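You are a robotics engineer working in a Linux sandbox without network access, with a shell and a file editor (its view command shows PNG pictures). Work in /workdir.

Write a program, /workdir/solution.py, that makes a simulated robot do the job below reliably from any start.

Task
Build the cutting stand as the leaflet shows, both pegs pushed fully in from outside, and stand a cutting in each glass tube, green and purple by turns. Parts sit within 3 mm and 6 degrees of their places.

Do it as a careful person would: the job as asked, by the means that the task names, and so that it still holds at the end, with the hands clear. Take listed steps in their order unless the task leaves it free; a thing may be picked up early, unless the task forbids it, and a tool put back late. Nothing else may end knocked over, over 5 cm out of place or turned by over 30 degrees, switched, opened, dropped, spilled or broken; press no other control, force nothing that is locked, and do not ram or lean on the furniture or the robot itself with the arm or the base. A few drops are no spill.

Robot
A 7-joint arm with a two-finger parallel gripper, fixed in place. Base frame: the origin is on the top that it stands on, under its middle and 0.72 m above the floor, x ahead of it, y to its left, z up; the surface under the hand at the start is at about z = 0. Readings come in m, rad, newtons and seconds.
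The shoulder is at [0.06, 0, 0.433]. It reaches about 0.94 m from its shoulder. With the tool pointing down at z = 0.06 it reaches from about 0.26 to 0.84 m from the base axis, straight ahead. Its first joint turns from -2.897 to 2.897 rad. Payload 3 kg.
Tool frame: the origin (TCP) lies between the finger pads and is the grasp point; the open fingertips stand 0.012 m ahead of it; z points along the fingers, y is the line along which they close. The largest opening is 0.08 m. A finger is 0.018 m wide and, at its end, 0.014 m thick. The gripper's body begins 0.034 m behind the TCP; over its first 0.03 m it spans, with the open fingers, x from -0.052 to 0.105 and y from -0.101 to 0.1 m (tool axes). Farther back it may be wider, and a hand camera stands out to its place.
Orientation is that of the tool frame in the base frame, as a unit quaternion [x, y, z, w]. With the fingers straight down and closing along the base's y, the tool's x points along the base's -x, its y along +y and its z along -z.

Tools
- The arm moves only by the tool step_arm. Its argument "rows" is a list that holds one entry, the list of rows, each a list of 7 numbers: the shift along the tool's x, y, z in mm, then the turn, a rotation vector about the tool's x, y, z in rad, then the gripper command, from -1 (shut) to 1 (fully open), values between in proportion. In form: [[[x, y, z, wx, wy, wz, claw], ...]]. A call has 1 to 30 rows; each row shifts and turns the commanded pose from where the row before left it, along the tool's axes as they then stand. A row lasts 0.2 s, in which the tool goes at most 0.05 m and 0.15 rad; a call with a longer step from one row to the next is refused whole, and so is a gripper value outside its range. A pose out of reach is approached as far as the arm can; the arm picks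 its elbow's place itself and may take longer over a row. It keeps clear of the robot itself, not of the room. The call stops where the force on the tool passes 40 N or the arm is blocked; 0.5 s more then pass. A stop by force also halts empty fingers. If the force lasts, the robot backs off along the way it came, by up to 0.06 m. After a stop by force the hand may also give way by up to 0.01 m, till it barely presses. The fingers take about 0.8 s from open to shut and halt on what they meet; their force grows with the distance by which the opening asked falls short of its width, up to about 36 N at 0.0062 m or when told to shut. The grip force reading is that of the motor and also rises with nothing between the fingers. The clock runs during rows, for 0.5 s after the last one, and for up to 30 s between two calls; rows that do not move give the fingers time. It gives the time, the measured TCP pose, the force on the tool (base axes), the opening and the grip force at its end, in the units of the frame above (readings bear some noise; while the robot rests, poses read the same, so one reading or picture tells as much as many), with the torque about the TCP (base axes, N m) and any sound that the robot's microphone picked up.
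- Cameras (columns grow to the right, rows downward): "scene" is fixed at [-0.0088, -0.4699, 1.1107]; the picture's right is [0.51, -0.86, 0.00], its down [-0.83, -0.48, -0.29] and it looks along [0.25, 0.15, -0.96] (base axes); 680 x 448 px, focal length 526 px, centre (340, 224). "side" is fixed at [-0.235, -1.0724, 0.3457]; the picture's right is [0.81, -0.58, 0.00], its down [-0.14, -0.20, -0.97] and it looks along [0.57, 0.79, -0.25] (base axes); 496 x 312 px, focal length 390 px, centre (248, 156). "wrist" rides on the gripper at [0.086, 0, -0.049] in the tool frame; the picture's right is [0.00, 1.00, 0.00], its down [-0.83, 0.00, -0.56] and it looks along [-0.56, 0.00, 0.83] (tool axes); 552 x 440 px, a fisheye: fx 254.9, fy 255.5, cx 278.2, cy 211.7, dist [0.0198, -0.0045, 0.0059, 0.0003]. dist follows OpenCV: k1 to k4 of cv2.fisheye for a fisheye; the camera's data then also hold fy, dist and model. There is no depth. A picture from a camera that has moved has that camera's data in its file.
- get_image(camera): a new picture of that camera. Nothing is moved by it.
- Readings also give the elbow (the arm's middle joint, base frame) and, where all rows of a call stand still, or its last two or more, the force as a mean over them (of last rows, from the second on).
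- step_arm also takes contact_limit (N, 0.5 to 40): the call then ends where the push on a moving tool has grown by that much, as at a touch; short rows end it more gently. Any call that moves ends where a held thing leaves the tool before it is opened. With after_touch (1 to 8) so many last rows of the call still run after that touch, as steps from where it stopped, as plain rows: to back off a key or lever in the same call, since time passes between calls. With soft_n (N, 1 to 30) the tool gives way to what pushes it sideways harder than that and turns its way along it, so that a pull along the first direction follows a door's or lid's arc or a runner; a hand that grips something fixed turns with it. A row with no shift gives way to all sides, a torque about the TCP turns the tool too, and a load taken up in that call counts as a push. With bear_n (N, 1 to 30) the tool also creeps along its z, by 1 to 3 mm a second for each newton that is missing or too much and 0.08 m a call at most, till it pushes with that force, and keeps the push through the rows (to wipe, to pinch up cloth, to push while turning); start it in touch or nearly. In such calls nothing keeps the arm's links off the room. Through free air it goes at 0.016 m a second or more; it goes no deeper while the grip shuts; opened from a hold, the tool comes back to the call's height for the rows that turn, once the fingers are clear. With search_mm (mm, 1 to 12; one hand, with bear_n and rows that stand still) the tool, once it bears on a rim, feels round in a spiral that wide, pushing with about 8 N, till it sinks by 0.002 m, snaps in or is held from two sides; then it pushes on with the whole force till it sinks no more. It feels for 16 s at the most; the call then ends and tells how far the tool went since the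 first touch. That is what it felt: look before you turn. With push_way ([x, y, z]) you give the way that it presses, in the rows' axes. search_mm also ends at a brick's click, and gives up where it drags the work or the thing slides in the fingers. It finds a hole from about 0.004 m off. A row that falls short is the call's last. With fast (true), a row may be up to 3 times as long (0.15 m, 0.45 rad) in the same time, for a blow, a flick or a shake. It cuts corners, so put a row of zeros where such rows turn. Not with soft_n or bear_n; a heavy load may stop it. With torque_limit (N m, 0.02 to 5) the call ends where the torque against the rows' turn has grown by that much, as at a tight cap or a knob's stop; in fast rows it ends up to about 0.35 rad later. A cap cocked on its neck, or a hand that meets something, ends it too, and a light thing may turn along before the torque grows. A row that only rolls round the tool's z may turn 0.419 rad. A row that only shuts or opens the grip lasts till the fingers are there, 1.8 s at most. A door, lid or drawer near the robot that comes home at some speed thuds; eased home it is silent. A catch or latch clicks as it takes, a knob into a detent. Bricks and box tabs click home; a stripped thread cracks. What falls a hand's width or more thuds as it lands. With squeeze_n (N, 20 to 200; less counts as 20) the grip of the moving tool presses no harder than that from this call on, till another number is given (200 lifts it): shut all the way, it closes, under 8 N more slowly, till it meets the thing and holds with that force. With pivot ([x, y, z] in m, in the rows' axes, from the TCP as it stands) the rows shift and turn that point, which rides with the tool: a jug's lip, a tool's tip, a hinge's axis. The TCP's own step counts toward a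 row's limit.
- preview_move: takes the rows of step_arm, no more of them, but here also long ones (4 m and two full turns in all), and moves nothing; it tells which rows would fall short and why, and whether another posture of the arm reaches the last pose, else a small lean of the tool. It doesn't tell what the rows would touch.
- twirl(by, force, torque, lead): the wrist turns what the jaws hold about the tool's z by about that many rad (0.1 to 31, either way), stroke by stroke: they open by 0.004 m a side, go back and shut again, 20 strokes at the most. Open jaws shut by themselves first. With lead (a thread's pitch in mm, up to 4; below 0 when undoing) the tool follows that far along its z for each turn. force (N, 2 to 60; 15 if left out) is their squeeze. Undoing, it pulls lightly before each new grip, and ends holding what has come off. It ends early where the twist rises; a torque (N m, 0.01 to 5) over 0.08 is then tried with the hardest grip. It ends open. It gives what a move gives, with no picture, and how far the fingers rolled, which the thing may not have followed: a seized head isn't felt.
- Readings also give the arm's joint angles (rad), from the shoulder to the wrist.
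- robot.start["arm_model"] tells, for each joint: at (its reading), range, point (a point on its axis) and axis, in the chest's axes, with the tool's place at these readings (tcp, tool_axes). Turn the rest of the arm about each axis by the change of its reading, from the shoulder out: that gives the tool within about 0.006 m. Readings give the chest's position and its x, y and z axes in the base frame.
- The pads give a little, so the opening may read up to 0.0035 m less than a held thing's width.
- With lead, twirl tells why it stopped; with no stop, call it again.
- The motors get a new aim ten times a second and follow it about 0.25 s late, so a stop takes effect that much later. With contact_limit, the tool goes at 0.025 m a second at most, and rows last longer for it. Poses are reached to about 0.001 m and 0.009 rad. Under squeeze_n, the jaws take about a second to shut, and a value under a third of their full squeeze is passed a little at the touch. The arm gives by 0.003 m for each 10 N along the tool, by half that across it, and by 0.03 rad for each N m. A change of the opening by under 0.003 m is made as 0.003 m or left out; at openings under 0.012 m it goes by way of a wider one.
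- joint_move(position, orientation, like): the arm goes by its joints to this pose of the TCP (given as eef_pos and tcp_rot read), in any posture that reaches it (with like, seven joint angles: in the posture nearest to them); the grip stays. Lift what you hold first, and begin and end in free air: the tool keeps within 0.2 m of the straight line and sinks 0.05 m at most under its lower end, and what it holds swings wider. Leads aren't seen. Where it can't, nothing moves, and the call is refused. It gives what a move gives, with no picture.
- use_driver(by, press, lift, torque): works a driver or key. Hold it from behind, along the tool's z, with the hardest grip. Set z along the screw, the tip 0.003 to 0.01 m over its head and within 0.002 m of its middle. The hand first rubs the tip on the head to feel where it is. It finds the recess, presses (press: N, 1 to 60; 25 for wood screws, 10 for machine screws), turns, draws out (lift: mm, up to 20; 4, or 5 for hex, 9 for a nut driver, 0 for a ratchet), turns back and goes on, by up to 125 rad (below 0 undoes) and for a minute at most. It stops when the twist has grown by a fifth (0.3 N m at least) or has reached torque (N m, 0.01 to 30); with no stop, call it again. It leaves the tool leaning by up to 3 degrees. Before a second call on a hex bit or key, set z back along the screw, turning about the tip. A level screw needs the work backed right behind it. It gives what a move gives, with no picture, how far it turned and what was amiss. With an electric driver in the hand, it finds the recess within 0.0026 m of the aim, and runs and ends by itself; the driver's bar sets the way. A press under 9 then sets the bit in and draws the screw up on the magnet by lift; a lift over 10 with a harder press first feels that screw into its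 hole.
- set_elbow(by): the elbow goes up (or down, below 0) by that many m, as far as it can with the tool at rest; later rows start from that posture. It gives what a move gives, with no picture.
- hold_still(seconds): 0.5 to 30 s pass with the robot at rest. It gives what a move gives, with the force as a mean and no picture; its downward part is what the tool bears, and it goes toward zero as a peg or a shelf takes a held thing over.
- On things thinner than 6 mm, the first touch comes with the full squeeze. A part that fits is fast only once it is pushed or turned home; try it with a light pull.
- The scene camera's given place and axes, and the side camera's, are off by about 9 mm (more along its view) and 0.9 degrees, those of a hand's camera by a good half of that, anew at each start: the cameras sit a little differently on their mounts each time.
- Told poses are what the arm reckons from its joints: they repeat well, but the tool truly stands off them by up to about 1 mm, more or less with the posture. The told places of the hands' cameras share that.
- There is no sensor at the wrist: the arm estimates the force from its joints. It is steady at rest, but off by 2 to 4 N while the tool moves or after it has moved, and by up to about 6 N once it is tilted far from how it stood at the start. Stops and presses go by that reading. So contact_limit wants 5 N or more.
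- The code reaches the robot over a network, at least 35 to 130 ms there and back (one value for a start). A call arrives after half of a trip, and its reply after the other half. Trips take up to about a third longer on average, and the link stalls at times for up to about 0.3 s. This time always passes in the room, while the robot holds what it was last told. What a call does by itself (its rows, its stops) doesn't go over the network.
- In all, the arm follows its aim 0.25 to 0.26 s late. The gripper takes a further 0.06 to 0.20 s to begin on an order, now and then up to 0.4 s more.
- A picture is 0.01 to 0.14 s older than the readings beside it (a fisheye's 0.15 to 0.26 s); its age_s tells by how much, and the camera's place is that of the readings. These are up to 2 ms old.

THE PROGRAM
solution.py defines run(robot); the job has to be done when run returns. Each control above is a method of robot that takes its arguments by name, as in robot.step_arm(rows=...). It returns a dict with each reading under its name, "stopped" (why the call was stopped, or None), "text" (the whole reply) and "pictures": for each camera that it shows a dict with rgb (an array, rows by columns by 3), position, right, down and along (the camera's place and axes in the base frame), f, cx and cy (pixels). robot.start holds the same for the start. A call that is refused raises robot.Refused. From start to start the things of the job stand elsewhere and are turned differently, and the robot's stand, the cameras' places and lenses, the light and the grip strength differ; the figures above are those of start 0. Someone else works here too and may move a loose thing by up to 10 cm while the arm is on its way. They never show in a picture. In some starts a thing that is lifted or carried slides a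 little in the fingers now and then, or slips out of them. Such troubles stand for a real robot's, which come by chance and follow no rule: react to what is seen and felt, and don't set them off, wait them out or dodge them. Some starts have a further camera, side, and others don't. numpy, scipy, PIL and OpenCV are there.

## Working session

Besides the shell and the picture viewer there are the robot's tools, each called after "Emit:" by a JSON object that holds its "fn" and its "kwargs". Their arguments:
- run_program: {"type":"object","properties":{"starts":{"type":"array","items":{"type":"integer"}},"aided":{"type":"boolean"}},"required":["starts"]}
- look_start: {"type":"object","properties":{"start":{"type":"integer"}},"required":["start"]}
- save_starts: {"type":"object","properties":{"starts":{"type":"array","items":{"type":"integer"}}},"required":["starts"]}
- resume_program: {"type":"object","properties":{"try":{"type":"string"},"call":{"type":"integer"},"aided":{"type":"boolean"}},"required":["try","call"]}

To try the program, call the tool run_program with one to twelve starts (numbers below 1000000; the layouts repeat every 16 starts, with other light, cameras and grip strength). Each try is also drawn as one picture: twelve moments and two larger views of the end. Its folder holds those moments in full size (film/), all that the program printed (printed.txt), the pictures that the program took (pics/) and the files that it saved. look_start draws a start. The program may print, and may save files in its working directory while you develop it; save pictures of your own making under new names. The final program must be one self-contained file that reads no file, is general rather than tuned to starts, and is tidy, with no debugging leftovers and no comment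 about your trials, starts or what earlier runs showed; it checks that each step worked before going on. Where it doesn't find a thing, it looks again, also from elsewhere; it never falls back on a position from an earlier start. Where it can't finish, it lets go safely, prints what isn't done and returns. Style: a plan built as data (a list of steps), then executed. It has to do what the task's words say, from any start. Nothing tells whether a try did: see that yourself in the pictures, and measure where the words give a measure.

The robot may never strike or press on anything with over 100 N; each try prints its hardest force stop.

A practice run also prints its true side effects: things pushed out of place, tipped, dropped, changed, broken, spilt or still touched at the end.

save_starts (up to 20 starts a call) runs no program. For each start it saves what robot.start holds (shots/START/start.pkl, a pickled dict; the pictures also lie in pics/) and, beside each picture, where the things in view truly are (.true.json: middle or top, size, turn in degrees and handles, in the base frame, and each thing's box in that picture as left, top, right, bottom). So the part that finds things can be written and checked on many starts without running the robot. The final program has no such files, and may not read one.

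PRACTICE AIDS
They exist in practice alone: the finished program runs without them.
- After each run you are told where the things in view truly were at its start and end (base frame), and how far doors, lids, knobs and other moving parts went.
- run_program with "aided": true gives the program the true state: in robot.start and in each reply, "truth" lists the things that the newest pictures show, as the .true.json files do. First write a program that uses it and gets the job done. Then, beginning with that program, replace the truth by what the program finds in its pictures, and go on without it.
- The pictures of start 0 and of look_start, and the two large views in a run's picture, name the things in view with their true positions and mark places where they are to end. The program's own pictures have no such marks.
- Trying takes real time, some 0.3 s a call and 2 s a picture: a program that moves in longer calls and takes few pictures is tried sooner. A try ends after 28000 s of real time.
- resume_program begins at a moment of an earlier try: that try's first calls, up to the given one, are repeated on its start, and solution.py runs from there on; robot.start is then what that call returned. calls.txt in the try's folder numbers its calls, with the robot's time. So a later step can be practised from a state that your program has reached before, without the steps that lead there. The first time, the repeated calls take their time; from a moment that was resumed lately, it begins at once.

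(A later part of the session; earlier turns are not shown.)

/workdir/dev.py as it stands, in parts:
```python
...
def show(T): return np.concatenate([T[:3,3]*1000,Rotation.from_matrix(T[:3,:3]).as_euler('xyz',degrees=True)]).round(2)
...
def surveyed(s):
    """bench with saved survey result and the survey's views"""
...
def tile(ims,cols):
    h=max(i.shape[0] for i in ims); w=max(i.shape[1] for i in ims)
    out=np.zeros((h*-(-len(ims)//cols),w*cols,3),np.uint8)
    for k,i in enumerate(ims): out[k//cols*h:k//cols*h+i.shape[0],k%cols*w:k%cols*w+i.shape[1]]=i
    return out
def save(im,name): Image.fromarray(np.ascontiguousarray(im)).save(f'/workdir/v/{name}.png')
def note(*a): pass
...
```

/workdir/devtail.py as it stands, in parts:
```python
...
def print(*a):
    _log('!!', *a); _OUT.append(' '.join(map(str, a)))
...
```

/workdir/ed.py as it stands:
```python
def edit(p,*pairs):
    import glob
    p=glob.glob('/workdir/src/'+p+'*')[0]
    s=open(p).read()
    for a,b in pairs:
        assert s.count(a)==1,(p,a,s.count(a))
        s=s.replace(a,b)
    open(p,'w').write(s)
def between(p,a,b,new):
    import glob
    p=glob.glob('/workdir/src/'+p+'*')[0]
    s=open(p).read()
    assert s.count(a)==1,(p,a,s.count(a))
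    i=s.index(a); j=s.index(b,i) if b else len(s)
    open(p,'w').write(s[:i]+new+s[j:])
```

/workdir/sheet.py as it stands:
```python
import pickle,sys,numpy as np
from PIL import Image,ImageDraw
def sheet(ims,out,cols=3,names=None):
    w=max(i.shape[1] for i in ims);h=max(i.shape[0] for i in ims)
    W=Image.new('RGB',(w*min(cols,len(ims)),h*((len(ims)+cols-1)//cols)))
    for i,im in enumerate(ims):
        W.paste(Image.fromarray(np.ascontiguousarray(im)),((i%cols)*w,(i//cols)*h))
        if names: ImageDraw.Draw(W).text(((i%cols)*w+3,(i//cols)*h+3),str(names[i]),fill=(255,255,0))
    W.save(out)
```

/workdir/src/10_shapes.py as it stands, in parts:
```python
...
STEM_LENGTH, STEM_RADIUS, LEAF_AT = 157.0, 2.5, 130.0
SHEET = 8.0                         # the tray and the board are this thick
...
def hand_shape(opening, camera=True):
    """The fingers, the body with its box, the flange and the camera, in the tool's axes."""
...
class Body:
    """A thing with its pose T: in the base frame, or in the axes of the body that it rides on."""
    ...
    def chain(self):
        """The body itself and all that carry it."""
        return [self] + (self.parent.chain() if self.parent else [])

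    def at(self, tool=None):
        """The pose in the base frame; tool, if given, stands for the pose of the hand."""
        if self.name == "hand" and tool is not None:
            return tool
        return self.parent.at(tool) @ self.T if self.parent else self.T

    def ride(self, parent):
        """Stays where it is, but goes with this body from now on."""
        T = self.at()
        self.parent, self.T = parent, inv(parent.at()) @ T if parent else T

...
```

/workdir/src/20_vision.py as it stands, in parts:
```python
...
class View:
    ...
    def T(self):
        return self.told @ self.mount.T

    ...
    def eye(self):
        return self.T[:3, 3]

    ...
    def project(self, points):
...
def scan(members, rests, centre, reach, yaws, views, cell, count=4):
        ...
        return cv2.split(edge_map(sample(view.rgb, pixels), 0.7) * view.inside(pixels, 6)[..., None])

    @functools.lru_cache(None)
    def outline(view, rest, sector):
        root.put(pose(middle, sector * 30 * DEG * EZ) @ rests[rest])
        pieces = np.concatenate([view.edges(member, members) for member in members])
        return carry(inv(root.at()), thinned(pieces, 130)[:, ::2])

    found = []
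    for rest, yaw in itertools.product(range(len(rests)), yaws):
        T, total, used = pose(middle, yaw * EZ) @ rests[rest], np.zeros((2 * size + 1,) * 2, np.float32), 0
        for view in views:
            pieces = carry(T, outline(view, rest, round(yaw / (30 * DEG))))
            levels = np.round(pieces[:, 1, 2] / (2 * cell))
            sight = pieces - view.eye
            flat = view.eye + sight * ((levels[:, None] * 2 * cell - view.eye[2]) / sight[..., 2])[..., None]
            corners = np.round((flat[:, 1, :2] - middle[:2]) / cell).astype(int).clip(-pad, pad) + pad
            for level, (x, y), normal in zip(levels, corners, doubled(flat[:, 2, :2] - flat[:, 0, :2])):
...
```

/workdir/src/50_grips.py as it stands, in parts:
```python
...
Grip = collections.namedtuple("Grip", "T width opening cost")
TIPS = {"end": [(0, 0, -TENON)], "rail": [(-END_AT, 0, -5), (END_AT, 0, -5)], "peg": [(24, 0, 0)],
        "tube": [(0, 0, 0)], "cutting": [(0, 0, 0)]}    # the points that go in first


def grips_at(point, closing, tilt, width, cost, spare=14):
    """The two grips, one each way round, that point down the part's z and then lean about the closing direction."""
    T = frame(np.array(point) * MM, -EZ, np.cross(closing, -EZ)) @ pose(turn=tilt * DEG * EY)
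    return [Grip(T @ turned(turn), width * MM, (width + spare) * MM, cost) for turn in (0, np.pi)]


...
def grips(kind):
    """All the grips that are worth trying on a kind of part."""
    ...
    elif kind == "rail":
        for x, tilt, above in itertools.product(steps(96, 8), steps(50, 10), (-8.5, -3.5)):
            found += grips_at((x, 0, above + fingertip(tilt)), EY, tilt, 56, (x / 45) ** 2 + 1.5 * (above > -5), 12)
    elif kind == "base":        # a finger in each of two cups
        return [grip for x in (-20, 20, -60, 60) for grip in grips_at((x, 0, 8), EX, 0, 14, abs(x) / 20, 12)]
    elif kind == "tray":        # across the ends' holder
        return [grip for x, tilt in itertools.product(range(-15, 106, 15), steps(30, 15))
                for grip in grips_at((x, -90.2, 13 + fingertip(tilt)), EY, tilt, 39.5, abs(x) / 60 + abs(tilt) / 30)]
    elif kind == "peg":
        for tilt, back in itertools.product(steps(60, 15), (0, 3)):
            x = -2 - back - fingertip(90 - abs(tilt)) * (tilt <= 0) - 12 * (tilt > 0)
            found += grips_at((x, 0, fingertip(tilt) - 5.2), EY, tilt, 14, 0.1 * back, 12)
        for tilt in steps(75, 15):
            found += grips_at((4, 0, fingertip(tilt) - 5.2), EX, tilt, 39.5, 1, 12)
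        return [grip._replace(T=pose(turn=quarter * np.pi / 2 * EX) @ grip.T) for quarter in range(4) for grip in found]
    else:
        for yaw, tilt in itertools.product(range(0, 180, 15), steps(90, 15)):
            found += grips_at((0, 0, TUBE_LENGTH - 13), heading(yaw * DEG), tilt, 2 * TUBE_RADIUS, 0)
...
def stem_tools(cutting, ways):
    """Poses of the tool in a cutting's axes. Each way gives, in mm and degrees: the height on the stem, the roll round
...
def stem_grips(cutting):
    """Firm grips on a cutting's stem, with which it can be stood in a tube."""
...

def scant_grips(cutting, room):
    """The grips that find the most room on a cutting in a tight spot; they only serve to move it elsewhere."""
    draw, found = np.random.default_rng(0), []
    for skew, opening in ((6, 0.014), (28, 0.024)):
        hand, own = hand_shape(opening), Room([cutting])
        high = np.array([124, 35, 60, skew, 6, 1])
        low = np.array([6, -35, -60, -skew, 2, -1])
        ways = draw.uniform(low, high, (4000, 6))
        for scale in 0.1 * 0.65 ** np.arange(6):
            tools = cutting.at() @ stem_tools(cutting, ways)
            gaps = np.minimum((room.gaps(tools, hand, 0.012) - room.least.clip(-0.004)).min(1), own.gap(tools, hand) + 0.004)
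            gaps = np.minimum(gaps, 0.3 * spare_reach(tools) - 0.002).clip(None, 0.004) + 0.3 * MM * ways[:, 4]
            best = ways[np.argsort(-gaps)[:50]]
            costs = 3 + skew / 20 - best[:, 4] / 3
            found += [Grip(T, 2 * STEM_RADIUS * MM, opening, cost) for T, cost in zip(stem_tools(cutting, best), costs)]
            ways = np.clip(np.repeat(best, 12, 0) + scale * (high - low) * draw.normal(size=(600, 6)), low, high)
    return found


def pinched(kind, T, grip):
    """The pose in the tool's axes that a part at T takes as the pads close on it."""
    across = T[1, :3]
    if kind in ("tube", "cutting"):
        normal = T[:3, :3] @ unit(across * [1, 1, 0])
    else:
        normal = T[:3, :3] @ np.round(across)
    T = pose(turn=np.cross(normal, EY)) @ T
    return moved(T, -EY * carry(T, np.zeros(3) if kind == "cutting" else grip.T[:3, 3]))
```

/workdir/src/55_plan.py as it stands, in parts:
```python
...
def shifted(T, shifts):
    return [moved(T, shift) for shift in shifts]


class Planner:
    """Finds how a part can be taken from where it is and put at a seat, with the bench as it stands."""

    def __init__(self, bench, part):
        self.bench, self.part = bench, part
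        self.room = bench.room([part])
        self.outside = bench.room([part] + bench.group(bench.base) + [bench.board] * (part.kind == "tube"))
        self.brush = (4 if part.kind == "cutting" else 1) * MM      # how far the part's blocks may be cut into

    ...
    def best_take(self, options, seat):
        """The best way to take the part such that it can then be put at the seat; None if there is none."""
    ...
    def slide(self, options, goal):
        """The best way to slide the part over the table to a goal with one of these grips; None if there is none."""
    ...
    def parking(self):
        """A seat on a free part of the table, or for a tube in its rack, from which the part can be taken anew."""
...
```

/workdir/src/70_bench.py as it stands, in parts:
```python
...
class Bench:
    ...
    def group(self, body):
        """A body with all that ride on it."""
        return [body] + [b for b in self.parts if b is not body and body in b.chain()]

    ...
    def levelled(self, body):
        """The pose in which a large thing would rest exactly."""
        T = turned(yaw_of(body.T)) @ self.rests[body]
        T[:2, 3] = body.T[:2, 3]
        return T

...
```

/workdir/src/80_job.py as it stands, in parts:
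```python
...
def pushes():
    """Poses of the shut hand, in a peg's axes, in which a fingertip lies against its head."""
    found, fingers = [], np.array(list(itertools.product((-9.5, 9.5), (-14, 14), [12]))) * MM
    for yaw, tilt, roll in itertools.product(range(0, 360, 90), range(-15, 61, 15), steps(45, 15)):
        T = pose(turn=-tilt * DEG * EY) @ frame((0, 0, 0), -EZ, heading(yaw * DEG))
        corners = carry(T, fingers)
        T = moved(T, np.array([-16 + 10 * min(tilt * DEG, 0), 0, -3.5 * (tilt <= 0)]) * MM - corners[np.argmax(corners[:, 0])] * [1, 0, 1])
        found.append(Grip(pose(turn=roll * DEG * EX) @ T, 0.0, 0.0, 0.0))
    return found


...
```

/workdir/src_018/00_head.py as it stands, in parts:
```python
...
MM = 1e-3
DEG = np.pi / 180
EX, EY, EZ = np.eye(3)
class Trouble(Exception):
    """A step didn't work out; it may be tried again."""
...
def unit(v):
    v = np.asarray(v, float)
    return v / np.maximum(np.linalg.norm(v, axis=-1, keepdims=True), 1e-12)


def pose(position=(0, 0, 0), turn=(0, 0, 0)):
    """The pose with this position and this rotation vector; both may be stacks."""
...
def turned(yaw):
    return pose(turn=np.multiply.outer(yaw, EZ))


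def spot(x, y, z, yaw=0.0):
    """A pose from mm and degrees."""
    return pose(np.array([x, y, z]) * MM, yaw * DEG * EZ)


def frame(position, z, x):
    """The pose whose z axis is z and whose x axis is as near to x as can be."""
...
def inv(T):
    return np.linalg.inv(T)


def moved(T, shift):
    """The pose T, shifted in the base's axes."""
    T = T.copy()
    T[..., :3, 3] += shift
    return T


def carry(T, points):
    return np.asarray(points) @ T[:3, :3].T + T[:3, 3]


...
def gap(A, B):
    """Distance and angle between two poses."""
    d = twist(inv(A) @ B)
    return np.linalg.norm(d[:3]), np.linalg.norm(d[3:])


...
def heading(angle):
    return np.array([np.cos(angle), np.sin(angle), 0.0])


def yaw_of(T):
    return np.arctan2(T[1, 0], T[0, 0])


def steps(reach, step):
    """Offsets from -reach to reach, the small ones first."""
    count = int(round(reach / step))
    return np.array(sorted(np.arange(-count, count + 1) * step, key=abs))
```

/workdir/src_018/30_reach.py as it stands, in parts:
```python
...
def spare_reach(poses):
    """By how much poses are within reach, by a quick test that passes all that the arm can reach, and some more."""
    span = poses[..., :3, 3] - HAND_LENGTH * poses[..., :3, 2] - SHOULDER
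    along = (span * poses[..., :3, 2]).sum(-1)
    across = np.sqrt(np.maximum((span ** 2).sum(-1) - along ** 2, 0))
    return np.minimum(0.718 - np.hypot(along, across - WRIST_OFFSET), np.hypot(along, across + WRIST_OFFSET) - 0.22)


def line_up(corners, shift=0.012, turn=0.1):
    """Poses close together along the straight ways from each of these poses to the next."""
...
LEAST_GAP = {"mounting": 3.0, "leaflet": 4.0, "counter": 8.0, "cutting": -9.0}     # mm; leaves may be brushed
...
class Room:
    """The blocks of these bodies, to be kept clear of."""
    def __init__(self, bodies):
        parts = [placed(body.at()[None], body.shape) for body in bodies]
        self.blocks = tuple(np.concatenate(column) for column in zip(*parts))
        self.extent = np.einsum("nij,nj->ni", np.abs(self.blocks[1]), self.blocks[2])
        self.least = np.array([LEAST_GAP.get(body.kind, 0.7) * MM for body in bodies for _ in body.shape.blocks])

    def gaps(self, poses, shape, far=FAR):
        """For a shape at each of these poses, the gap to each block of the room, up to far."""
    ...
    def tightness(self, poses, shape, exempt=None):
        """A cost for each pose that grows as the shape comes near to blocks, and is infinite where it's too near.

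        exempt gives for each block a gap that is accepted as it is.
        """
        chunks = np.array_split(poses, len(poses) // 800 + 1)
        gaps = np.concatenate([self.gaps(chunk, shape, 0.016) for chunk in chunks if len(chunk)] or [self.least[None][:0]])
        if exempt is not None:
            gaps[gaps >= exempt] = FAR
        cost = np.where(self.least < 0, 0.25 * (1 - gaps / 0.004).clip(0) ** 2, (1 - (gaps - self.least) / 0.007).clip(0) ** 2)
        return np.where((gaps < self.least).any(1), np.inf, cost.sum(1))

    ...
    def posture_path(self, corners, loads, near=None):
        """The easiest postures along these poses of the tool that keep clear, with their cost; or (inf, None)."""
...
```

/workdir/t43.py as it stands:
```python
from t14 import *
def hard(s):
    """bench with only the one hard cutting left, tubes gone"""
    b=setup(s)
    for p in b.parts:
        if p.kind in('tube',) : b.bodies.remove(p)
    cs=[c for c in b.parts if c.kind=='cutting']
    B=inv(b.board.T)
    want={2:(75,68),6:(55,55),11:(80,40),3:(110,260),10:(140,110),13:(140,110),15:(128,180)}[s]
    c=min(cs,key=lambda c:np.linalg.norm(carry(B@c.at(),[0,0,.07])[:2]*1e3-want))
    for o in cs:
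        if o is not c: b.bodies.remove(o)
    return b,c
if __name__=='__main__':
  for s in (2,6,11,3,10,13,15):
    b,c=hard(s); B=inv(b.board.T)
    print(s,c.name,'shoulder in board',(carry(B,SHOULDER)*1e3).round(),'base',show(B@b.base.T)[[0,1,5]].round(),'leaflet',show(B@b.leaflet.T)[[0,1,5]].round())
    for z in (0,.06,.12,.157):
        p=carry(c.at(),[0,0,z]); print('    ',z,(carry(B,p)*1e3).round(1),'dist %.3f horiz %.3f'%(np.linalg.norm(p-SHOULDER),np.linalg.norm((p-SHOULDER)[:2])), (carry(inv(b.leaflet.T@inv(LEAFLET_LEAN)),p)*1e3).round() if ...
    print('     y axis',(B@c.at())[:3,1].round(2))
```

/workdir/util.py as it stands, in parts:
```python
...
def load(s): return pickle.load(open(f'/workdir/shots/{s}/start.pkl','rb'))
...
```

```bash
cd /workdir && cat > t45.py <<'EOF'
from t43 import *
S=np.arange(0,141,10)*MM
def on_board(B,p):
    x,y,_=carry(inv(B),p).T
    return (np.abs(x)<.13)&(np.abs(y-.065)<.14)
def lay(B,leaves,d):
    d=unit(d*[1,1,0]); pts=leaves*[1,1,0]+np.outer(S-S[-1],d)
    floor=(2.5+SHEET*on_board(B,pts))*MM; top=floor[-1]+.011
    slope=((top-floor[:-1])/(S[-1]-S[:-1])).min()
    return frame(pts[0]+(top-slope*S[-1])*EZ,d+slope*EZ,EZ)
def dragged(c,B0,B1,b):
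    pts=carry(c.at(),np.outer(S,EZ)); on=on_board(B0,pts); mv=carry(B1@inv(B0),pts)
    k=np.argmin(pts[:-3,2]+~on[:-3]); bears=on[k] and pts[k,2]<.013
    if not(on[-1] or bears): return c.at()
    leaves=mv[-1] if on[-1] else pts[-1]; end=mv[k] if bears else pts[0]
    return lay(B1,leaves,leaves-end)
WAYS=np.array(list(itertools.product((15,35,55,75,95,108,120),steps(25,5),(-30,-15,-7,0,7,15,30),[0],[1.2,3],(0,1))))
def ease(b,c):
    room=b.room([c]); tools=c.at()@stem_tools(c,WAYS); r=spare_reach(tools); ok=r>-.02
    if not ok.any(): return -1,None
    g=np.minimum(np.minimum(room.gaps(tools[ok],hand_shape(.01),.012).min(1),.3*r[ok]-.001),WAYS[ok,4]*MM+.001)
    return g.max(),WAYS[ok][g.argmax()]
if __name__=='__main__':
  for s in map(int,sys.argv[1:]):
    b,c=hard(s); c.ride(None); T0=c.T; print(s,'now',ease(b,c)); t=time.time()
    for body in (b.board,b.leaflet)[:1+(s==3)]:
        B0=b.levelled(body); res=[]
        mid=spot(0,65,0) if body is b.board else np.eye(4)
        others=Room([x for x in (b.base,b.leaflet,b.board) if x is not body])
        for far,way,yaw in itertools.product((42,70),range(0,360,45),(0,-12,12,-24,24) if body is b.board else (0,)):
            A=turned(yaw_of(B0)); A[:3,3]=B0[:3,3]
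            B1=A@pose(far*MM*heading(way*DEG))@mid@turned(yaw*DEG)@inv(mid)@inv(A)@B0
            if others.gap(B1[None],body.shape)[0]<.004: continue
            c.T=T0; c.T=dragged(c,B0,B1,b) if body is b.board else T0
            body.T=B1; e,w=ease(b,c); jam=Room([body]).gaps(c.T[None],c.shape)[0,int(body is b.board):].min(); body.T=B0
            res.append((round(e*1e3,1),far,way,yaw,round(jam*1e3),w))
        for far in (42,70):
            for r in sorted([r for r in res if r[1]==far and r[4]>-6],key=lambda r:-r[0])[:4]: print('   ',body.name,*r)
    print('  t',round(time.time()-t))
EOF
(./py t45.py 2 6 11 > /tmp/a.txt 2>&1 &); ./py t45.py 3 10 13 15; cat /tmp/a.txt
```

```text
3 now (np.float64(-0.018047494600172423), array([108. ,  25. ,   0. ,   0. ,   1.2,   0. ]))
    board -18.0 42 0 0 30 [108.   25.    0.    0.    1.2   0. ]
    board -18.0 42 0 -12 30 [108.   25.    0.    0.    1.2   0. ]
    board -18.0 42 0 -24 30 [108.   25.    0.    0.    1.2   0. ]
    board -18.0 42 0 24 30 [108.   25.    0.    0.    1.2   0. ]
    board -18.0 70 0 0 30 [108.   25.    0.    0.    1.2   0. ]
    board -18.0 70 0 -12 30 [108.   25.    0.    0.    1.2   0. ]
    board -18.0 70 0 -24 30 [108.   25.    0.    0.    1.2   0. ]
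    board -18.0 70 225 0 30 [108.   25.    0.    0.    1.2   0. ]
    leaflet 2.2 42 90 0 20 [120.   20.   15.    0.    1.2   1. ]
    leaflet -0.7 42 45 0 6 [95.  20.   0.   0.   1.2  1. ]
    leaflet -0.7 42 135 0 29 [95.  20.   0.   0.   1.2  1. ]
    leaflet -2.2 42 180 0 1 [120.  -10.    0.    0.    1.2   1. ]
    leaflet 4.0 70 90 0 30 [75.  5.  0.  0.  3.  0.]
    leaflet 4.0 70 135 0 30 [108.  15.  15.   0.   3.   0.]
    leaflet 4.0 70 180 0 1 [120.  15.  15.   0.   3.   0.]
    leaflet 3.4 70 45 0 23 [95. 15.  7.  0.  3.  0.]
  t 2
10 now (np.float64(-0.0142720072174035), array([55. , 25. , -7. ,  0. ,  1.2,  0. ]))
    board -0.9 42 135 24 -5 [ 95.   20.  -15.    0.    1.2   0. ]
    board -1.4 42 180 24 -5 [ 75.   20.  -15.    0.    1.2   1. ]
    board -2.5 42 225 24 -1 [ 55.   25.  -15.    0.    1.2   0. ]
    board -2.6 42 135 12 0 [120.    0.  -30.    0.    1.2   1. ]
    board 3.7 70 180 24 -5 [ 75.  20. -15.   0.   3.   1.]
    board 0.9 70 180 12 -1 [ 55.   20.  -15.    0.    1.2   0. ]
    board 0.3 70 135 12 -5 [108.   -5.  -30.    0.    1.2   1. ]
    board 0.1 70 225 24 -1 [75.  25.   0.   0.   1.2  0. ]
  t 0
13 now (np.float64(-0.005052428744192976), array([ 35. ,  25. , -15. ,   0. ,   1.2,   0. ]))
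    board 3.2 42 180 24 0 [ 35.   0. -15.   0.   3.   0.]
    board 2.9 42 225 24 0 [ 35.   5. -15.   0.   3.   0.]
    board 2.2 42 135 12 0 [ 35.   10.  -15.    0.    1.2   0. ]
    board 2.2 42 180 12 0 [ 35.   10.  -15.    0.    1.2   0. ]
    board 3.2 70 180 12 0 [ 35.   0. -15.   0.   3.   0.]
    board 2.2 70 225 12 0 [ 35.   10.  -15.    0.    1.2   0. ]
    board 1.1 70 225 0 0 [ 35.   15.  -15.    0.    1.2   0. ]
    board 0.9 70 270 24 0 [ 35.   15.  -15.    0.    1.2   0. ]
  t 0
15 now (np.float64(-0.0025531105934967838), array([35. , 25. , -7. ,  0. ,  1.2,  1. ]))
    board 4.0 42 225 0 30 [15.  0. 30.  0.  3.  0.]
    board 4.0 42 270 12 20 [15.  5. 30.  0.  3.  0.]
    board 2.2 42 270 0 15 [35.  10.  15.   0.   1.2  0. ]
    board 1.6 42 225 12 30 [15.  -5.  30.   0.   1.2  0. ]
    board 4.0 70 270 12 30 [15.  0.  0.  0.  3.  0.]
    board 2.2 70 270 0 30 [ 35.  -20.   15.    0.    1.2   0. ]
    board 2.2 70 270 24 30 [ 15. -15.  30.   0.   3.   0.]
    board -0.5 70 270 -12 -2 [ 75.  -10.    7.    0.    1.2   1. ]
  t 0
```

```bash
sleep 5; cat /tmp/a.txt; cd /workdir; cat > /tmp/e.py <<'EOF'
from dev import *
ims=[]
for s in (3,1,5,13,8,12):
    p=pickle.load(open(f'shots/{s}/start.pkl','rb'))['pictures']
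    b,views=surveyed(s)
    v=views[-1]; c=v.project(carry(b.leaflet.T,[[0,.04,.14]]))[0].astype(int); r=130
    im=np.pad(v.rgb,((r,r),(r+40,r+40),(0,0)))[max(c[1],0):c[1]+2*r,max(c[0],0):c[0]+2*r+80]
    ims.append(im.astype(np.uint8))
save(tile(ims,3),'ov')
EOF
./py /tmp/e.py
```

```text
2 now (np.float64(0.00046230220812981497), array([55. ,  5. ,  0. ,  0. ,  1.2,  0. ]))
    board 2.7 42 180 0 27 [120.  15.  15.   0.   3.   0.]
    board 2.6 42 315 24 0 [55.  5. -7.  0.  3.  0.]
    board 2.5 42 0 12 -3 [55.  5. -7.  0.  3.  1.]
    board 2.2 42 45 -12 1 [55.  5. -7.  0.  3.  0.]
    board 4.0 70 180 0 27 [95.  0. 15.  0.  3.  0.]
    board 4.0 70 180 12 21 [95. -5. 15.  0.  3.  0.]
    board 4.0 70 225 12 21 [108.   0.  15.   0.   3.   0.]
    board 3.9 70 225 24 27 [108.  -5.  15.   0.   3.   0.]
  t 2
6 now (np.float64(-0.0019503665502281654), array([55. ,  5. ,  7. ,  0. ,  1.2,  0. ]))
    board -0.7 42 180 0 28 [35.   5.   0.   0.   1.2  0. ]
    board -0.7 42 225 0 6 [15.   5.   0.   0.   1.2  0. ]
    board -0.9 42 180 -12 2 [15.   5.   0.   0.   1.2  0. ]
    board -2.3 42 225 12 26 [35.   5.   7.   0.   1.2  0. ]
    board 1.3 70 180 12 17 [108.    0.   30.    0.    1.2   0. ]
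    board -0.1 70 180 0 30 [108.    5.   30.    0.    1.2   0. ]
    board -1.4 70 225 12 26 [15.   5.   7.   0.   1.2  0. ]
    board -1.5 70 45 -24 -5 [95.   5.  15.   0.   1.2  0. ]
  t 1
11 now (np.float64(-0.008801823070147078), array([55. ,  0. ,  0. ,  0. ,  1.2,  0. ]))
    board -1.0 42 270 -12 -4 [35.   5.   7.   0.   1.2  0. ]
    board -2.5 42 0 -12 2 [108.    0.   15.    0.    1.2   0. ]
    board -2.7 42 315 0 1 [95.   0.  15.   0.   1.2  0. ]
    board -2.9 42 225 0 23 [75.   5.  15.   0.   1.2  0. ]
    board -2.3 70 0 -24 -2 [108.    0.   15.    0.    1.2   0. ]
    board -2.9 70 270 0 1 [15.   0.   0.   0.   1.2  0. ]
    board -3.8 70 270 12 11 [55.   5.  15.   0.   1.2  0. ]
    board -4.1 70 0 -12 -3 [108.    0.   15.    0.    1.2   0. ]
  t 1
```

View /workdir/v/ov.png

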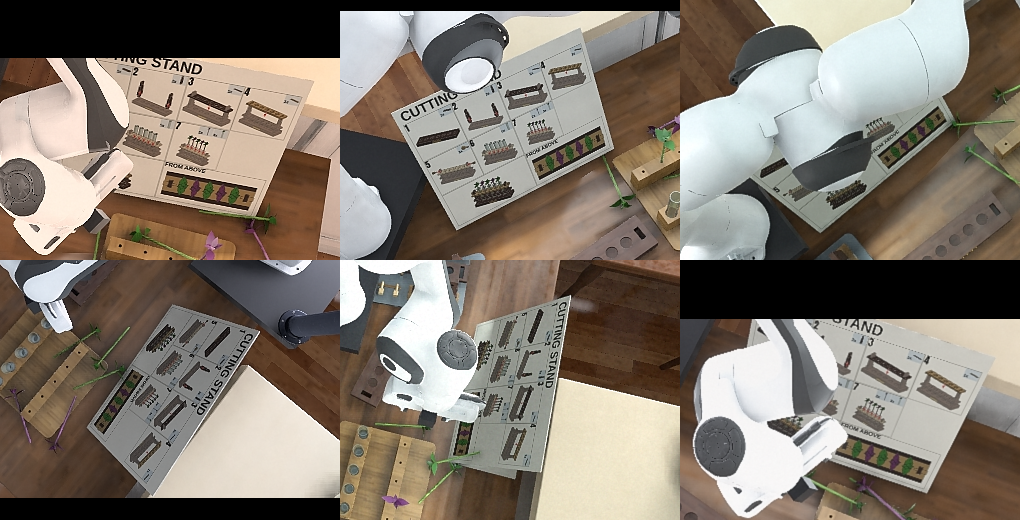

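```bash
cd /workdir && cp -r src src_024 && cat > /tmp/e.py <<'EOF'
from ed import edit,between
between('50','def scant_grips','def pinched','''def stem_room(cutting, room, ways):
    """For ways to grip a cutting, the least of the room round the hand, the spare reach and the depth of the grip."""
    tools = cutting.at() @ stem_tools(cutting, ways)
    spare = np.minimum(0.3 * spare_reach(tools) - MM, (ways[:, 4] + 0.5) * MM)
    near = spare > -0.008
    if near.any():
        gaps = room.gaps(tools[near], hand_shape(SCANT_OPENING), 0.012) - room.least.clip(-0.004, 0)
        spare[near] = np.minimum(spare[near], gaps.min(1))
    return np.where(near, spare.clip(-0.008), -0.008) + 0.1 * spare


def scant_grips(cutting, room):
    """The grips that find the most room on a cutting in a tight spot; they only serve to move it elsewhere."""
    draw, found = np.random.default_rng(0), []
    high, low = np.array([118, 35, 45, 5, 6, 1]), np.array([8, -35, -60, -5, 0.7, -1])
    ways = draw.uniform(low, high, (5000, 6))
    for scale in 0.1 * 0.68 ** np.arange(9):
        spare = stem_room(cutting, room, ways)
        order = np.argsort(-spare - 1e-5 * ways[:, 0])[:50]
        found += [Grip(T, 2 * STEM_RADIUS * MM, SCANT_OPENING, 5 - 2 * least / MM)
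                  for T, least in zip(stem_tools(cutting, ways[order]), spare[order]) if least > 0]
        ways = np.clip(np.repeat(ways[order], 12, 0) + scale * (high - low) * draw.normal(size=(600, 6)), low, high)
    return found


''')
edit('50',('''        "tube": [(0, 0, 0)], "cutting": [(0, 0, 0)]}    # the points that go in first
''','''        "tube": [(0, 0, 0)], "cutting": [(0, 0, 0)]}    # the points that go in first
SCANT_OPENING = 0.01
FINGERTIPS = np.array(list(itertools.product((-9.5, 9.5), (-14, 14), [12]))) * MM       # corners of the shut fingers
'''),('''    elif kind == "peg":
        for tilt, back''','''    elif kind == "board":       # across either rack
        return [grip for (y, top, width), x, tilt in itertools.product(((0, 48, 40), (115, 58, 30)), (-75, -25), steps(15, 15))
                for grip in grips_at((x, y, top - 8), EY, tilt, width, abs(x) / 100 + abs(tilt) / 30)]
    elif kind == "peg":
        for tilt, back'''))
edit('80',('''    found, fingers = [], np.array(list(itertools.product((-9.5, 9.5), (-14, 14), [12]))) * MM
''','''    found = []
'''),('corners = carry(T, fingers)','corners = carry(T, FINGERTIPS)'))
open('src/60_loosen.py','w').write('''

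# ---------------------------------------------------------------- cuttings that the hand can't get at

Sweep = collections.namedtuple("Sweep", "tools q")      # the shut hand's poses: above, down, across and up again
STEM_MARKS = np.outer(np.arange(0, 141, 10), EZ) * MM   # from the cut end to where the leaves bear
PROBES = np.array(list(itertools.product((15, 35, 55, 75, 95, 108, 118), steps(25, 5), (-30, -15, -7, 0, 7, 15, 30),
                                         [0], (1.2, 3.5), [0])))


def floor_at(board, points):
    """The height of the board or the table under these points."""
    x, y, _ = np.moveaxis(carry(inv(board), points), -1, 0)
    return SHEET * MM * ((np.abs(x) < 0.13) & (np.abs(y - 0.065) < 0.14))


def laid(board, leaves, way):
    """The pose of a cutting that lies with its leaves over a point, and points this way."""
    way, along = unit(way * [1, 1, 0]), STEM_MARKS[-1, 2] - STEM_MARKS[:, 2]
    points = leaves * [1, 1, 0] - np.outer(along, way)
    heights = floor_at(board, points) + STEM_RADIUS * MM
    top = heights[-1] + 0.011
    slope = ((top - heights[:-1]) / along[:-1]).min()
    return frame(points[0] + (top - slope * along[0]) * EZ, way + slope * EZ, EZ)


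class Loosener(Planner):
    """Finds how a lying cutting can be given more room: by a sweep with the fingertips, or by sliding the board."""

    def outcome(self, board, leaves, way):
        """Where the cutting comes to lie if it's moved like this, and how much room there then is to grip it."""
        bench = self.bench
        others = [body for body in bench.bodies if body is not self.part and bench.board not in body.chain()]
        others += [Body(body.name, body.shape, board @ inv(bench.board.T) @ body.at(), kind=body.kind)
                   for body in bench.bodies if body is not self.part and bench.board in body.chain()]
        room = Room(others)
        poses = np.array([laid(board, leaves, carry(turned(turn), way)) for turn in steps(36, 4) * DEG])
        free = (room.gaps(poses, self.part.shape)[:, room.blocks[0][:, 2] > 0.01] > -0.003).all(1)
        if not free.any():
            return None, -1.0
        cutting = Body("cutting", self.part.shape, poses[free.argmax()])
        return cutting.T, stem_room(cutting, room, PROBES).max() - 0.0001 * free.argmax()

    def board_slides(self, origin):
        """Short slides of the board, each as its worth, the cutting's pose after it, and a way to plan it."""
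        bench, board = self.bench, self.bench.board
        marks, middle = carry(self.part.at(), STEM_MARKS), spot(0, 65, 0)
        floors = floor_at(board.T, marks)
        prop = np.argmin((marks[:, 2] - floors + (floors == 0))[:-3])
        room = bench.room(bench.group(board) + [bench.table, self.part])
        for far, way, yaw in itertools.product((0.02, 0.042), range(0, 360, 30), steps(24, 8)):
            goal = origin @ pose(far * heading(way * DEG)) @ middle @ turned(yaw * DEG) @ inv(middle)
            gaps = room.gap(line_up([board.T, goal], 0.01, 0.05), board.shape)
            if gap(origin, goal)[0] < 0.046 and gap(board.T, goal)[0] > 0.012 and gaps.min() >= min(gaps[0], 0.01):
                taken = carry(goal @ inv(board.T), marks)
                leaves = taken[-1] if floors[-1] else marks[-1]
                end = taken[prop] if floors[prop] and marks[prop, 2] < 0.013 else marks[0]
                T, spare = self.outcome(goal, leaves, leaves - end)
                yield spare - 0.001, T, functools.partial(Planner(bench, board).slide, grips("board"), goal)

    def fingers_behind(self, point, push):
        """Poses of the shut hand with a fingertip behind a point of the stem, their costs, and whether they get past it."""
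        leans = [0 * EZ] + [lean * DEG * heading(way * DEG) for lean in (10, 20, 30) for way in range(0, 360, 45)]
        upright = np.array([frame((0, 0, 0), -EZ, heading(yaw_of(self.bench.board.T) + yaw * DEG)) for yaw in range(0, 360, 15)])
        tools = (pose(turn=leans)[:, None] @ upright).reshape(-1, 4, 4)
        corners = FINGERTIPS @ tools[:, :3, :3].transpose(0, 2, 1)
        lowest = corners[np.arange(len(tools)), np.argmin(corners @ (EZ - 0.1 * push), 1)]
        depth = np.clip(point[2] - floor_at(self.bench.board.T, point) - MM, MM, 0.005)
        places = point - depth * EZ - lowest * EZ - np.outer(lowest @ push, push)
        tools = np.concatenate([moved(tools, places - behind * MM * push) for behind in (8, 5, 2, -2)])
        tools = tools[spare_reach(tools) > 0.004]
        if not len(tools):
            return tools, np.zeros(0), np.zeros(0, bool)
        own = Room([self.part]).gaps(tools, hand_shape(0.0))
        cost = self.room.tightness(tools, hand_shape(0.0)) - 2 * tools[:, 2, 2] - 500 * own[:, 0].clip(None, 0.003)
        cost += np.where(own[:, 1:].min(1) > -0.003, 0, np.inf)
        return tools, cost, own[:, 0] > -0.0005

    def sweeps(self):
        """Sweeps across the stem, each as its worth, the cutting's pose after it, and a way to plan it."""
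        marks, hand = carry(self.part.at(), STEM_MARKS), hand_shape(0.0)
        across = unit(np.cross(marks[-1] - marks[0], EZ))
        for mark, side in itertools.product((1, 3, 5, 9, 11), (1, -1)):
            tools, costs, past = self.fingers_behind(marks[mark], side * across)
            for clear in (True, False):
                some = np.nonzero(np.isfinite(costs) & (past == clear))[0]
                some = some[np.argsort(costs[some])[:120]]
                for skew, length in itertools.product(steps(30, 30), (0.022, 0.035, 0.05, 0.07)) if clear else [(0, 0.025)]:
                    stroke = length * side * carry(turned(skew * DEG), across)
                    total = costs[some] + np.max([self.room.tightness(moved(tools[some], share * stroke), hand)
                                                  for share in (0.5, 1)], 0)
                    if np.isfinite(total).any():
                        shift = stroke * (1 - 0.004 / length if clear else 0.4)
                        leaves = marks[-1] + shift * (14 / mark if mark > 8 else 0)
                        T, spare = self.outcome(self.bench.board.T, leaves, leaves - marks[mark] - shift)
                        options = tools[some[np.argsort(total)[:min(np.isfinite(total).sum(), 8)]]]
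                        yield spare - 0.0002 * total.min(), T, functools.partial(self.sweep, options, stroke)

    def sweep(self, options, stroke):
        """The first of these poses from which the shut hand can make a stroke; None if there is none."""
        hand = hand_shape(0.0)
        for tool in options:
            back = -0.06 * tool[:3, 2]
            tools = shifted(tool, [back, 0 * EZ, stroke, stroke + back])
            fresh = all(gap(tool, failed)[0] > 0.003 for failed in self.bench.tried)
            if fresh and np.isfinite(self.room.tightness(line_up(tools, 0.006), hand).max()):
                q = self.room.posture_path(tools, [(hand, np.eye(4))])[1]
                if q is not None:
                    return Sweep(tools, q[0])
        return None

    def best(self, origin):
        """The most promising sweep or slide, and where the cutting should lie after it; origin is the board's first pose."""
        options = [option for option in (*self.sweeps(), *self.board_slides(origin)) if option[1] is not None]
        for worth, T, plan in sorted(options, key=lambda option: -option[0]):
            move = plan()
            if move:
                note("loosen", type(move).__name__, round(worth / MM, 1), show(inv(self.bench.board.T) @ T))  # dev
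                return move, T
        raise Trouble(f"no way to take the {self.part.name}")
''')
EOF
./py /tmp/e.py; cat > t46.py <<'EOF'
from t43 import *
import dev
dev.note=lambda *a: print('     ',*a)
def rescue(b,c):
    pl=Planner(b,c)
    t=pl.best_take(stem_grips(c),pl.parking())
    if t: return 'firm',round(t.cost,1)
    pl.room.least=np.where(pl.room.least>0,pl.room.least-MM,pl.room.least)
    G=scant_grips(c,pl.room); t=G and pl.best_take(G,pl.parking())
    if t: return 'scant',round(t.cost,1),round((5-t.grip.cost)/2,1),show(t.grip.T)[:3]
if __name__=='__main__':
  for s in map(int,sys.argv[1:]):
    b,c=hard(s); c.ride(None); O=b.levelled(b.board); print(s)
    for k in range(4):
        t=time.time(); r=rescue(b,c); print('  ',r,round(time.time()-t,1))
        if r and (r[0]=='firm' or r[2]>1.5): break
        t=time.time()
        try: mv,T=Loosener(b,c).best(O)
        except Trouble as e: print(e); break
        B=inv(b.board.T)
        if isinstance(mv,Slide): print('      slide',show(B@mv.goal)[[0,1,5]],round(time.time()-t)); b.board.T=mv.goal
        else: print('      sweep from',show(B@mv.tools[1]),'to',show(B@mv.tools[2])[:2],round(time.time()-t))
        c.T=T
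EOF
(./py t46.py 2 6 11 > /tmp/a.txt 2>&1 &); ./py t46.py 3 10 13 15; sleep 5; cat /tmp/a.txt
```

```text
3
   None 0.2
no way to take the green cutting
10
   None 0.1
no way to take the purple cutting
13
   None 0.1
no way to take the purple cutting
15
   None 0.1
no way to take the purple cutting
2
   ('scant', np.float64(3.2), np.float64(1.5), array([11.09, -2.88, 45.55])) 0.4
      loosen Sweep 0.9 [   1.14   46.88   10.85    0.08  -88.72 -169.98]
      sweep from [  48.7    85.17   23.01 -179.46   -9.99   89.96] to [38.09 65.9 ] 2
   ('scant', np.float64(1.5), np.float64(2.3), array([10.6 ,  0.76, 76.23])) 0.4
6
   ('scant', np.float64(8.4), np.float64(0.3), array([-11.91,   4.62,  55.83])) 0.7
      loosen Sweep -1.5 [   2.8    54.05   10.62    0.12  -88.64 -168.77]
      sweep from [ 34.9   49.37  23.91 172.61  -6.92  90.45] to [27.78 73.33] 1
   ('scant', np.float64(3.4), np.float64(1.6), array([11.13,  0.72, 27.75])) 0.4
11
   None 0.1
      loosen Sweep -3.4 [  3.91  56.04  10.62   2.96 -88.73 168.54]
      sweep from [ 52.82  49.11  23.88 172.6   -6.71  90.44] to [53.77 74.09] 1
   ('scant', np.float64(5.4), np.float64(0.6), array([11.39,  0.56,  9.09])) 0.4
      loosen Sweep -0.9 [  7.05  71.35  10.6    2.71 -88.72 162.38]
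      sweep from [ 10.91  35.32  21.15 179.97   0.07  90.  ] to [ 2.85 55.79] 2
   ('scant', np.float64(3.0), np.float64(1.8), array([11.21,  0.8 , 40.12])) 0.4
```

```bash
cd /workdir && cat > /tmp/e.py <<'EOF'
from t43 import *
for s in (13,3):
    b,c=hard(s); c.ride(None); O=b.levelled(b.board); L=Loosener(b,c)
    sw=list(L.sweeps()); sl=list(L.board_slides(O))
    print(s,len(sw),len(sl),sum(o[1] is not None for o in sw),sum(o[1] is not None for o in sl))
    print(sorted([round(o[0]*1e3,1) for o in sw])[::-1][:10], sorted([round(o[0]*1e3,1) for o in sl])[::-1][:10])
    print([x.name for x in b.bodies])
    m=carry(c.at(),STEM_MARKS)
    for k in (1,3,5,9,11):
      for side in (1,-1):
        t,co,p=L.fingers_behind(m[k],side*unit(np.cross(m[-1]-m[0],EZ))); print(k,side,len(t),np.isfinite(co).sum(),(np.isfinite(co)&p).sum())
    P_=Planner(b,b.board); print([ (round(P_.room.tightness((b.board.T@g.T)[None],hand_shape(g.opening))[0],1)) for g in grips('board')])
    print(P_.slide(grips('board'),moved(b.board.T,[-.02,0,0])))
EOF
./py /tmp/e.py
```

```text
13 0 90 0 90
[] [np.float64(2.6), np.float64(1.7), np.float64(1.7), np.float64(0.9), np.float64(0.9), np.float64(0.9), np.float64(0.9), np.float64(0.9), np.float64(0.8), np.float64(0.8)]
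['table', 'mounting', 'board', 'tray', 'lower rail', 'top rail', 'end', 'end', 'peg', 'peg', 'base', 'leaflet', 'counter', 'purple cutting']
1 1 0 0 0
1 -1 0 0 0
3 1 0 0 0
3 -1 0 0 0
5 1 0 0 0
5 -1 2 0 0
9 1 16 0 0
9 -1 80 0 0
11 1 74 0 0
11 -1 168 0 0
[np.float64(0.0), np.float64(0.0), np.float64(0.0), np.float64(0.0), np.float64(0.0), np.float64(0.0), np.float64(0.0), np.float64(0.0), np.float64(0.0), np.float64(0.0), np.float64(0.0), np.float64(0.0), np.float64(0.0), np.float64(0.0), np.float64(0.0), np.float64(0.0), np.float64(0.0), np.float64(0.0), np.float64(0.0), np.float64(0.0), np.float64(0.0), np.float64(0.0), np.float64(0.0), np.float64(0.0)]
None
3 0 85 0 85
[] [np.float64(-9.8), np.float64(-9.8), np.float64(-9.8), np.float64(-9.8), np.float64(-9.8), np.float64(-9.8), np.float64(-9.8), np.float64(-9.8), np.float64(-9.8), np.float64(-9.8)]
['table', 'mounting', 'board', 'tray', 'lower rail', 'top rail', 'end', 'end', 'peg', 'peg', 'base', 'leaflet', 'counter', 'green cutting']
1 1 2112 0 0
1 -1 2112 0 0
3 1 2016 0 0
3 -1 2016 0 0
5 1 1824 0 0
5 -1 1824 0 0
9 1 1048 0 0
9 -1 908 1 0
11 1 864 0 0
11 -1 804 1 0
[np.float64(0.0), np.float64(0.0), np.float64(0.0), np.float64(0.0), np.float64(0.0), np.float64(0.0), np.float64(0.0), np.float64(0.0), np.float64(0.0), np.float64(0.0), np.float64(0.0), np.float64(0.0), np.float64(0.0), np.float64(0.0), np.float64(0.0), np.float64(0.0), np.float64(0.0), np.float64(0.0), np.float64(0.0), np.float64(0.0), np.float64(0.0), np.float64(0.0), np.float64(0.0), np.float64(0.0)]
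None
```

```bash
cd /workdir && cat > /tmp/e.py <<'EOF'
from ed import edit,between
between('60','''    def fingers_behind''','''    def sweeps''','''    def fingers_behind(self, point, push):
        """Poses of the shut hand with its fingertips behind a point of the stem, or else on it to roll it along.

        Gives the poses, their costs, and which of them get past the stem.
        """
        board, hand = self.bench.board.T, hand_shape(0.0)
        leans = [0 * EZ] + [lean * DEG * heading(yaw_of(board) + way * DEG) for lean in (8, 16, 24, 32) for way in range(0, 360, 45)]
        upright = np.array([frame((0, 0, 0), -EZ, heading(yaw_of(board) + yaw * DEG)) for yaw in range(0, 360, 15)])
        tools = (pose(turn=leans)[:, None] @ upright).reshape(-1, 4, 4)
        corners = FINGERTIPS @ tools[:, :3, :3].transpose(0, 2, 1)
        depth = np.clip(point[2] - floor_at(board, point) - MM, MM, 0.005)
        places = point - np.outer(depth + corners[..., 2].min(1), EZ) - np.outer((corners @ push).min(1), push)
        heels = np.repeat([38, 32, 27, 24, 21.5, 17, 13, 9, 6], len(tools)) * MM        # how far they reach behind the stem
        tools = moved(np.tile(tools, (9, 1, 1)), np.tile(places, (9, 1)) - np.outer(heels, push))
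        able = np.append(spare_reach(tools[:-1]) > 0.004, True)
        tools, heels, own = tools[able], heels[able], Room([self.part]).gaps(tools[able], hand)
        stem, leaves = own[:, 0], own[:, 1:].min(1)
        tools = moved(tools, tools[:, :3, 2] * (stem[:, None] + 1.5 * MM).clip(None, 0))
        cost = self.room.tightness(tools, hand) - 2 * tools[:, 2, 2] + 300 * np.abs(stem.clip(-MM) - 0.003)
        cost += 400 * (0.013 - heels).clip(0) + np.where((leaves > -0.003) & (stem < 0.008), 0, np.inf)
        return tools, cost, stem > -0.5 * MM

''')
edit('60',('''    """Finds how a lying cutting can be given more room: by a sweep with the fingertips, or by sliding the board."""
''','''    """Finds how a lying cutting can be given more room: by a sweep with the fingertips, or by sliding the board."""

    def __init__(self, bench, cutting):
        super().__init__(bench, cutting, grazing=True)
'''))
edit('55',('''    def __init__(self, bench, part):
        self.bench, self.part = bench, part
        self.room = bench.room([part])
''','''    def __init__(self, bench, part, grazing=False):
        """With grazing, the hand may just touch the table, the board and the leaflet."""
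        self.bench, self.part = bench, part
        self.room = bench.room([part])
        if grazing:
            self.room.least[np.isin(self.room.kinds, ("table", "board", "leaflet"))] = -0.3 * MM
'''))
edit('30',('''        self.least = np.array([LEAST_GAP.get(body.kind, 0.7) * MM for body in bodies for _ in body.shape.blocks])
''','''        self.kinds = np.array([body.kind for body in bodies for _ in body.shape.blocks])
        self.least = np.array([LEAST_GAP.get(kind, 0.7) * MM for kind in self.kinds])
'''),('''        cost = np.where(self.least < 0, 0.25 * (1 - gaps / 0.004).clip(0) ** 2, (1 - (gaps - self.least) / 0.007).clip(0) ** 2)
''','''        cost = np.where(self.kinds == "cutting", 0.5 - gaps / 0.008, 1 - (gaps - self.least) / 0.007).clip(0) ** 2
'''),('''        return np.where((gaps < self.least).any(1), np.inf, cost.sum(1))''','''        return np.where((gaps < self.least).any(1), np.inf, cost.sum(1))'''))
edit('50',("- room.least.clip(-0.004, 0)","+ 0.004 * (room.kinds == \"cutting\")"))
s=open('t43.py').read().replace("b.bodies.remove(p)","b.bodies.remove(p); p.parent=None").replace("b.bodies.remove(o)","b.bodies.remove(o); o.parent=None"); open('t43.py','w').write(s)
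s=open('t46.py').read().replace("pl.room.least=np.where(pl.room.least>0,pl.room.least-MM,pl.room.least)","pl=Planner(b,c,True)"); open('t46.py','w').write(s)
EOF
./py /tmp/e.py; (./py t46.py 2 6 11 > /tmp/a.txt 2>&1 &); ./py t46.py 3 10 13 15; sleep 5; cat /tmp/a.txt
```

```text
3
   None 0.2
      loosen Sweep -3.3 [  50.7   217.52    2.16    1.32  -85.55 -159.73]
      sweep from [  73.01  247.44   18.85 -162.72  -27.23   55.78] to [ 93.41 218.99] 3
   ('scant', np.float64(9.2), np.float64(0.7), array([12.34,  5.32, 90.77])) 0.8
      loosen Sweep 3.4 [  75.58  176.16   10.24    4.06  -88.84 -142.59]
      sweep from [  92.26  247.99   16.75 -171.9    13.72  -59.02] to [119.69 226.24] 3
   ('scant', np.float64(-5.6), np.float64(6.1), array([10.12,  0.7 , 71.69])) 0.4
10
   None 0.1
      loosen Slide -1.2 [157.6  198.58   2.55  -2.11 -82.35  50.13]
      slide [-15.56   5.62  24.  ] 1
   ('scant', np.float64(7.3), np.float64(2.1), array([11.32,  4.02, 70.38])) 1.5
13
   None 0.1
      loosen Slide 2.6 [ 67.6  234.13   3.14  -0.44 -82.19  84.29]
      slide [-15.56   5.62  24.  ] 1
   ('scant', np.float64(-0.5), np.float64(4.2), array([10.59,  0.51, 29.13])) 0.4
15
   None 0.1
      loosen Slide 3.4 [ 41.85 205.75   6.5    2.67 -87.02 141.43]
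      slide [-21.   -36.37   0.  ] 1
   ('scant', np.float64(-2.5), np.float64(4.9), array([11.31,  0.04, 23.22])) 0.4
2
   ('scant', np.float64(5.5), np.float64(1.3), array([11.22, -2.96, 35.69])) 0.5
      loosen Slide 1.8 [  -1.01   69.27   10.85   -0.3   -88.72 -178.81]
      slide [-42.  -0.  -0.] 3
   ('firm', np.float64(2.5)) 0.2
6
   ('scant', np.float64(11.7), np.float64(0.0), array([-11.45,   4.62,  54.06])) 0.4
      loosen Sweep -0.5 [   2.28   56.8    10.62    0.    -88.63 -169.8 ]
      sweep from [ 55.44  48.33  27.44 171.86  -0.02  90.  ] to [48.32 72.29] 2
   ('scant', np.float64(5.1), np.float64(1.3), array([11.37,  0.73, 30.18])) 0.4
      loosen Slide 0.8 [   3.     52.93   10.62    0.05  -85.37 -168.24]
      slide [29.05  0.63  8.  ] 2
   ('scant', np.float64(3.0), np.float64(2.4), array([11.02,  0.57, 24.8 ])) 0.5
11
   None 0.1
      loosen Slide -1.5 [   3.04   21.62   10.66    3.38  -88.75 -177.75]
      slide [-17.92 -17.48 -16.  ] 2
   ('scant', np.float64(5.8), np.float64(1.3), array([11.66,  0.75, 41.71])) 0.7
      loosen Sweep -0.5 [   5.21   55.34   10.5     0.    -88.77 -163.57]
      sweep from [  37.5    53.42   24.91 -180.     -8.     90.  ] to [28.29 76.66] 2
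   ('scant', np.float64(5.5), np.float64(1.3), array([11.36,  0.83, 34.24])) 0.4
      loosen Slide 0.9 [   0.01   82.6    10.5     0.    -85.51 -174.95]
      slide [34.86 30.8  -0.  ] 2
   ('scant', np.float64(2.5), np.float64(2.4), array([10.88,  0.27, 45.05])) 0.5
```

```bash
cd /workdir && cat > /tmp/e.py <<'EOF'
from ed import edit,between
edit('60',("prop = np.argmin((marks[:, 2] - floors + (floors == 0))[:-3])","prop = np.argmin((marks[:, 2] - floors)[:-3])       # where the stem bears"),
("end = taken[prop] if floors[prop] and marks[prop, 2] < 0.013 else marks[0]","end = taken[prop] if floors[prop] else marks[prop]"))
EOF
./py /tmp/e.py; (./py t46.py 10 15 > /tmp/a.txt 2>&1 &); ./py t46.py 13 ; sleep 8; cat /tmp/a.txt
```

```text
13
   None 0.1
      loosen Slide 0.9 [168.27 173.8    3.32  -0.76 -82.26  35.04]
      slide [-15.56   5.62  24.  ] 1
   ('scant', np.float64(3.0), np.float64(3.2), array([ 12.06,  -1.  , 116.09])) 0.7
10
   None 0.1
      loosen Slide -1.2 [157.6  198.58   2.55  -2.11 -82.35  50.13]
      slide [-15.56   5.62  24.  ] 1
   ('scant', np.float64(7.3), np.float64(2.1), array([11.32,  4.02, 70.38])) 1.5
15
   None 0.1
      loosen Slide 3.4 [ 41.85 205.75   6.5    2.67 -87.02 141.43]
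      slide [-21.   -36.37   0.  ] 1
   ('scant', np.float64(-2.5), np.float64(4.9), array([11.31,  0.04, 23.22])) 0.4
```

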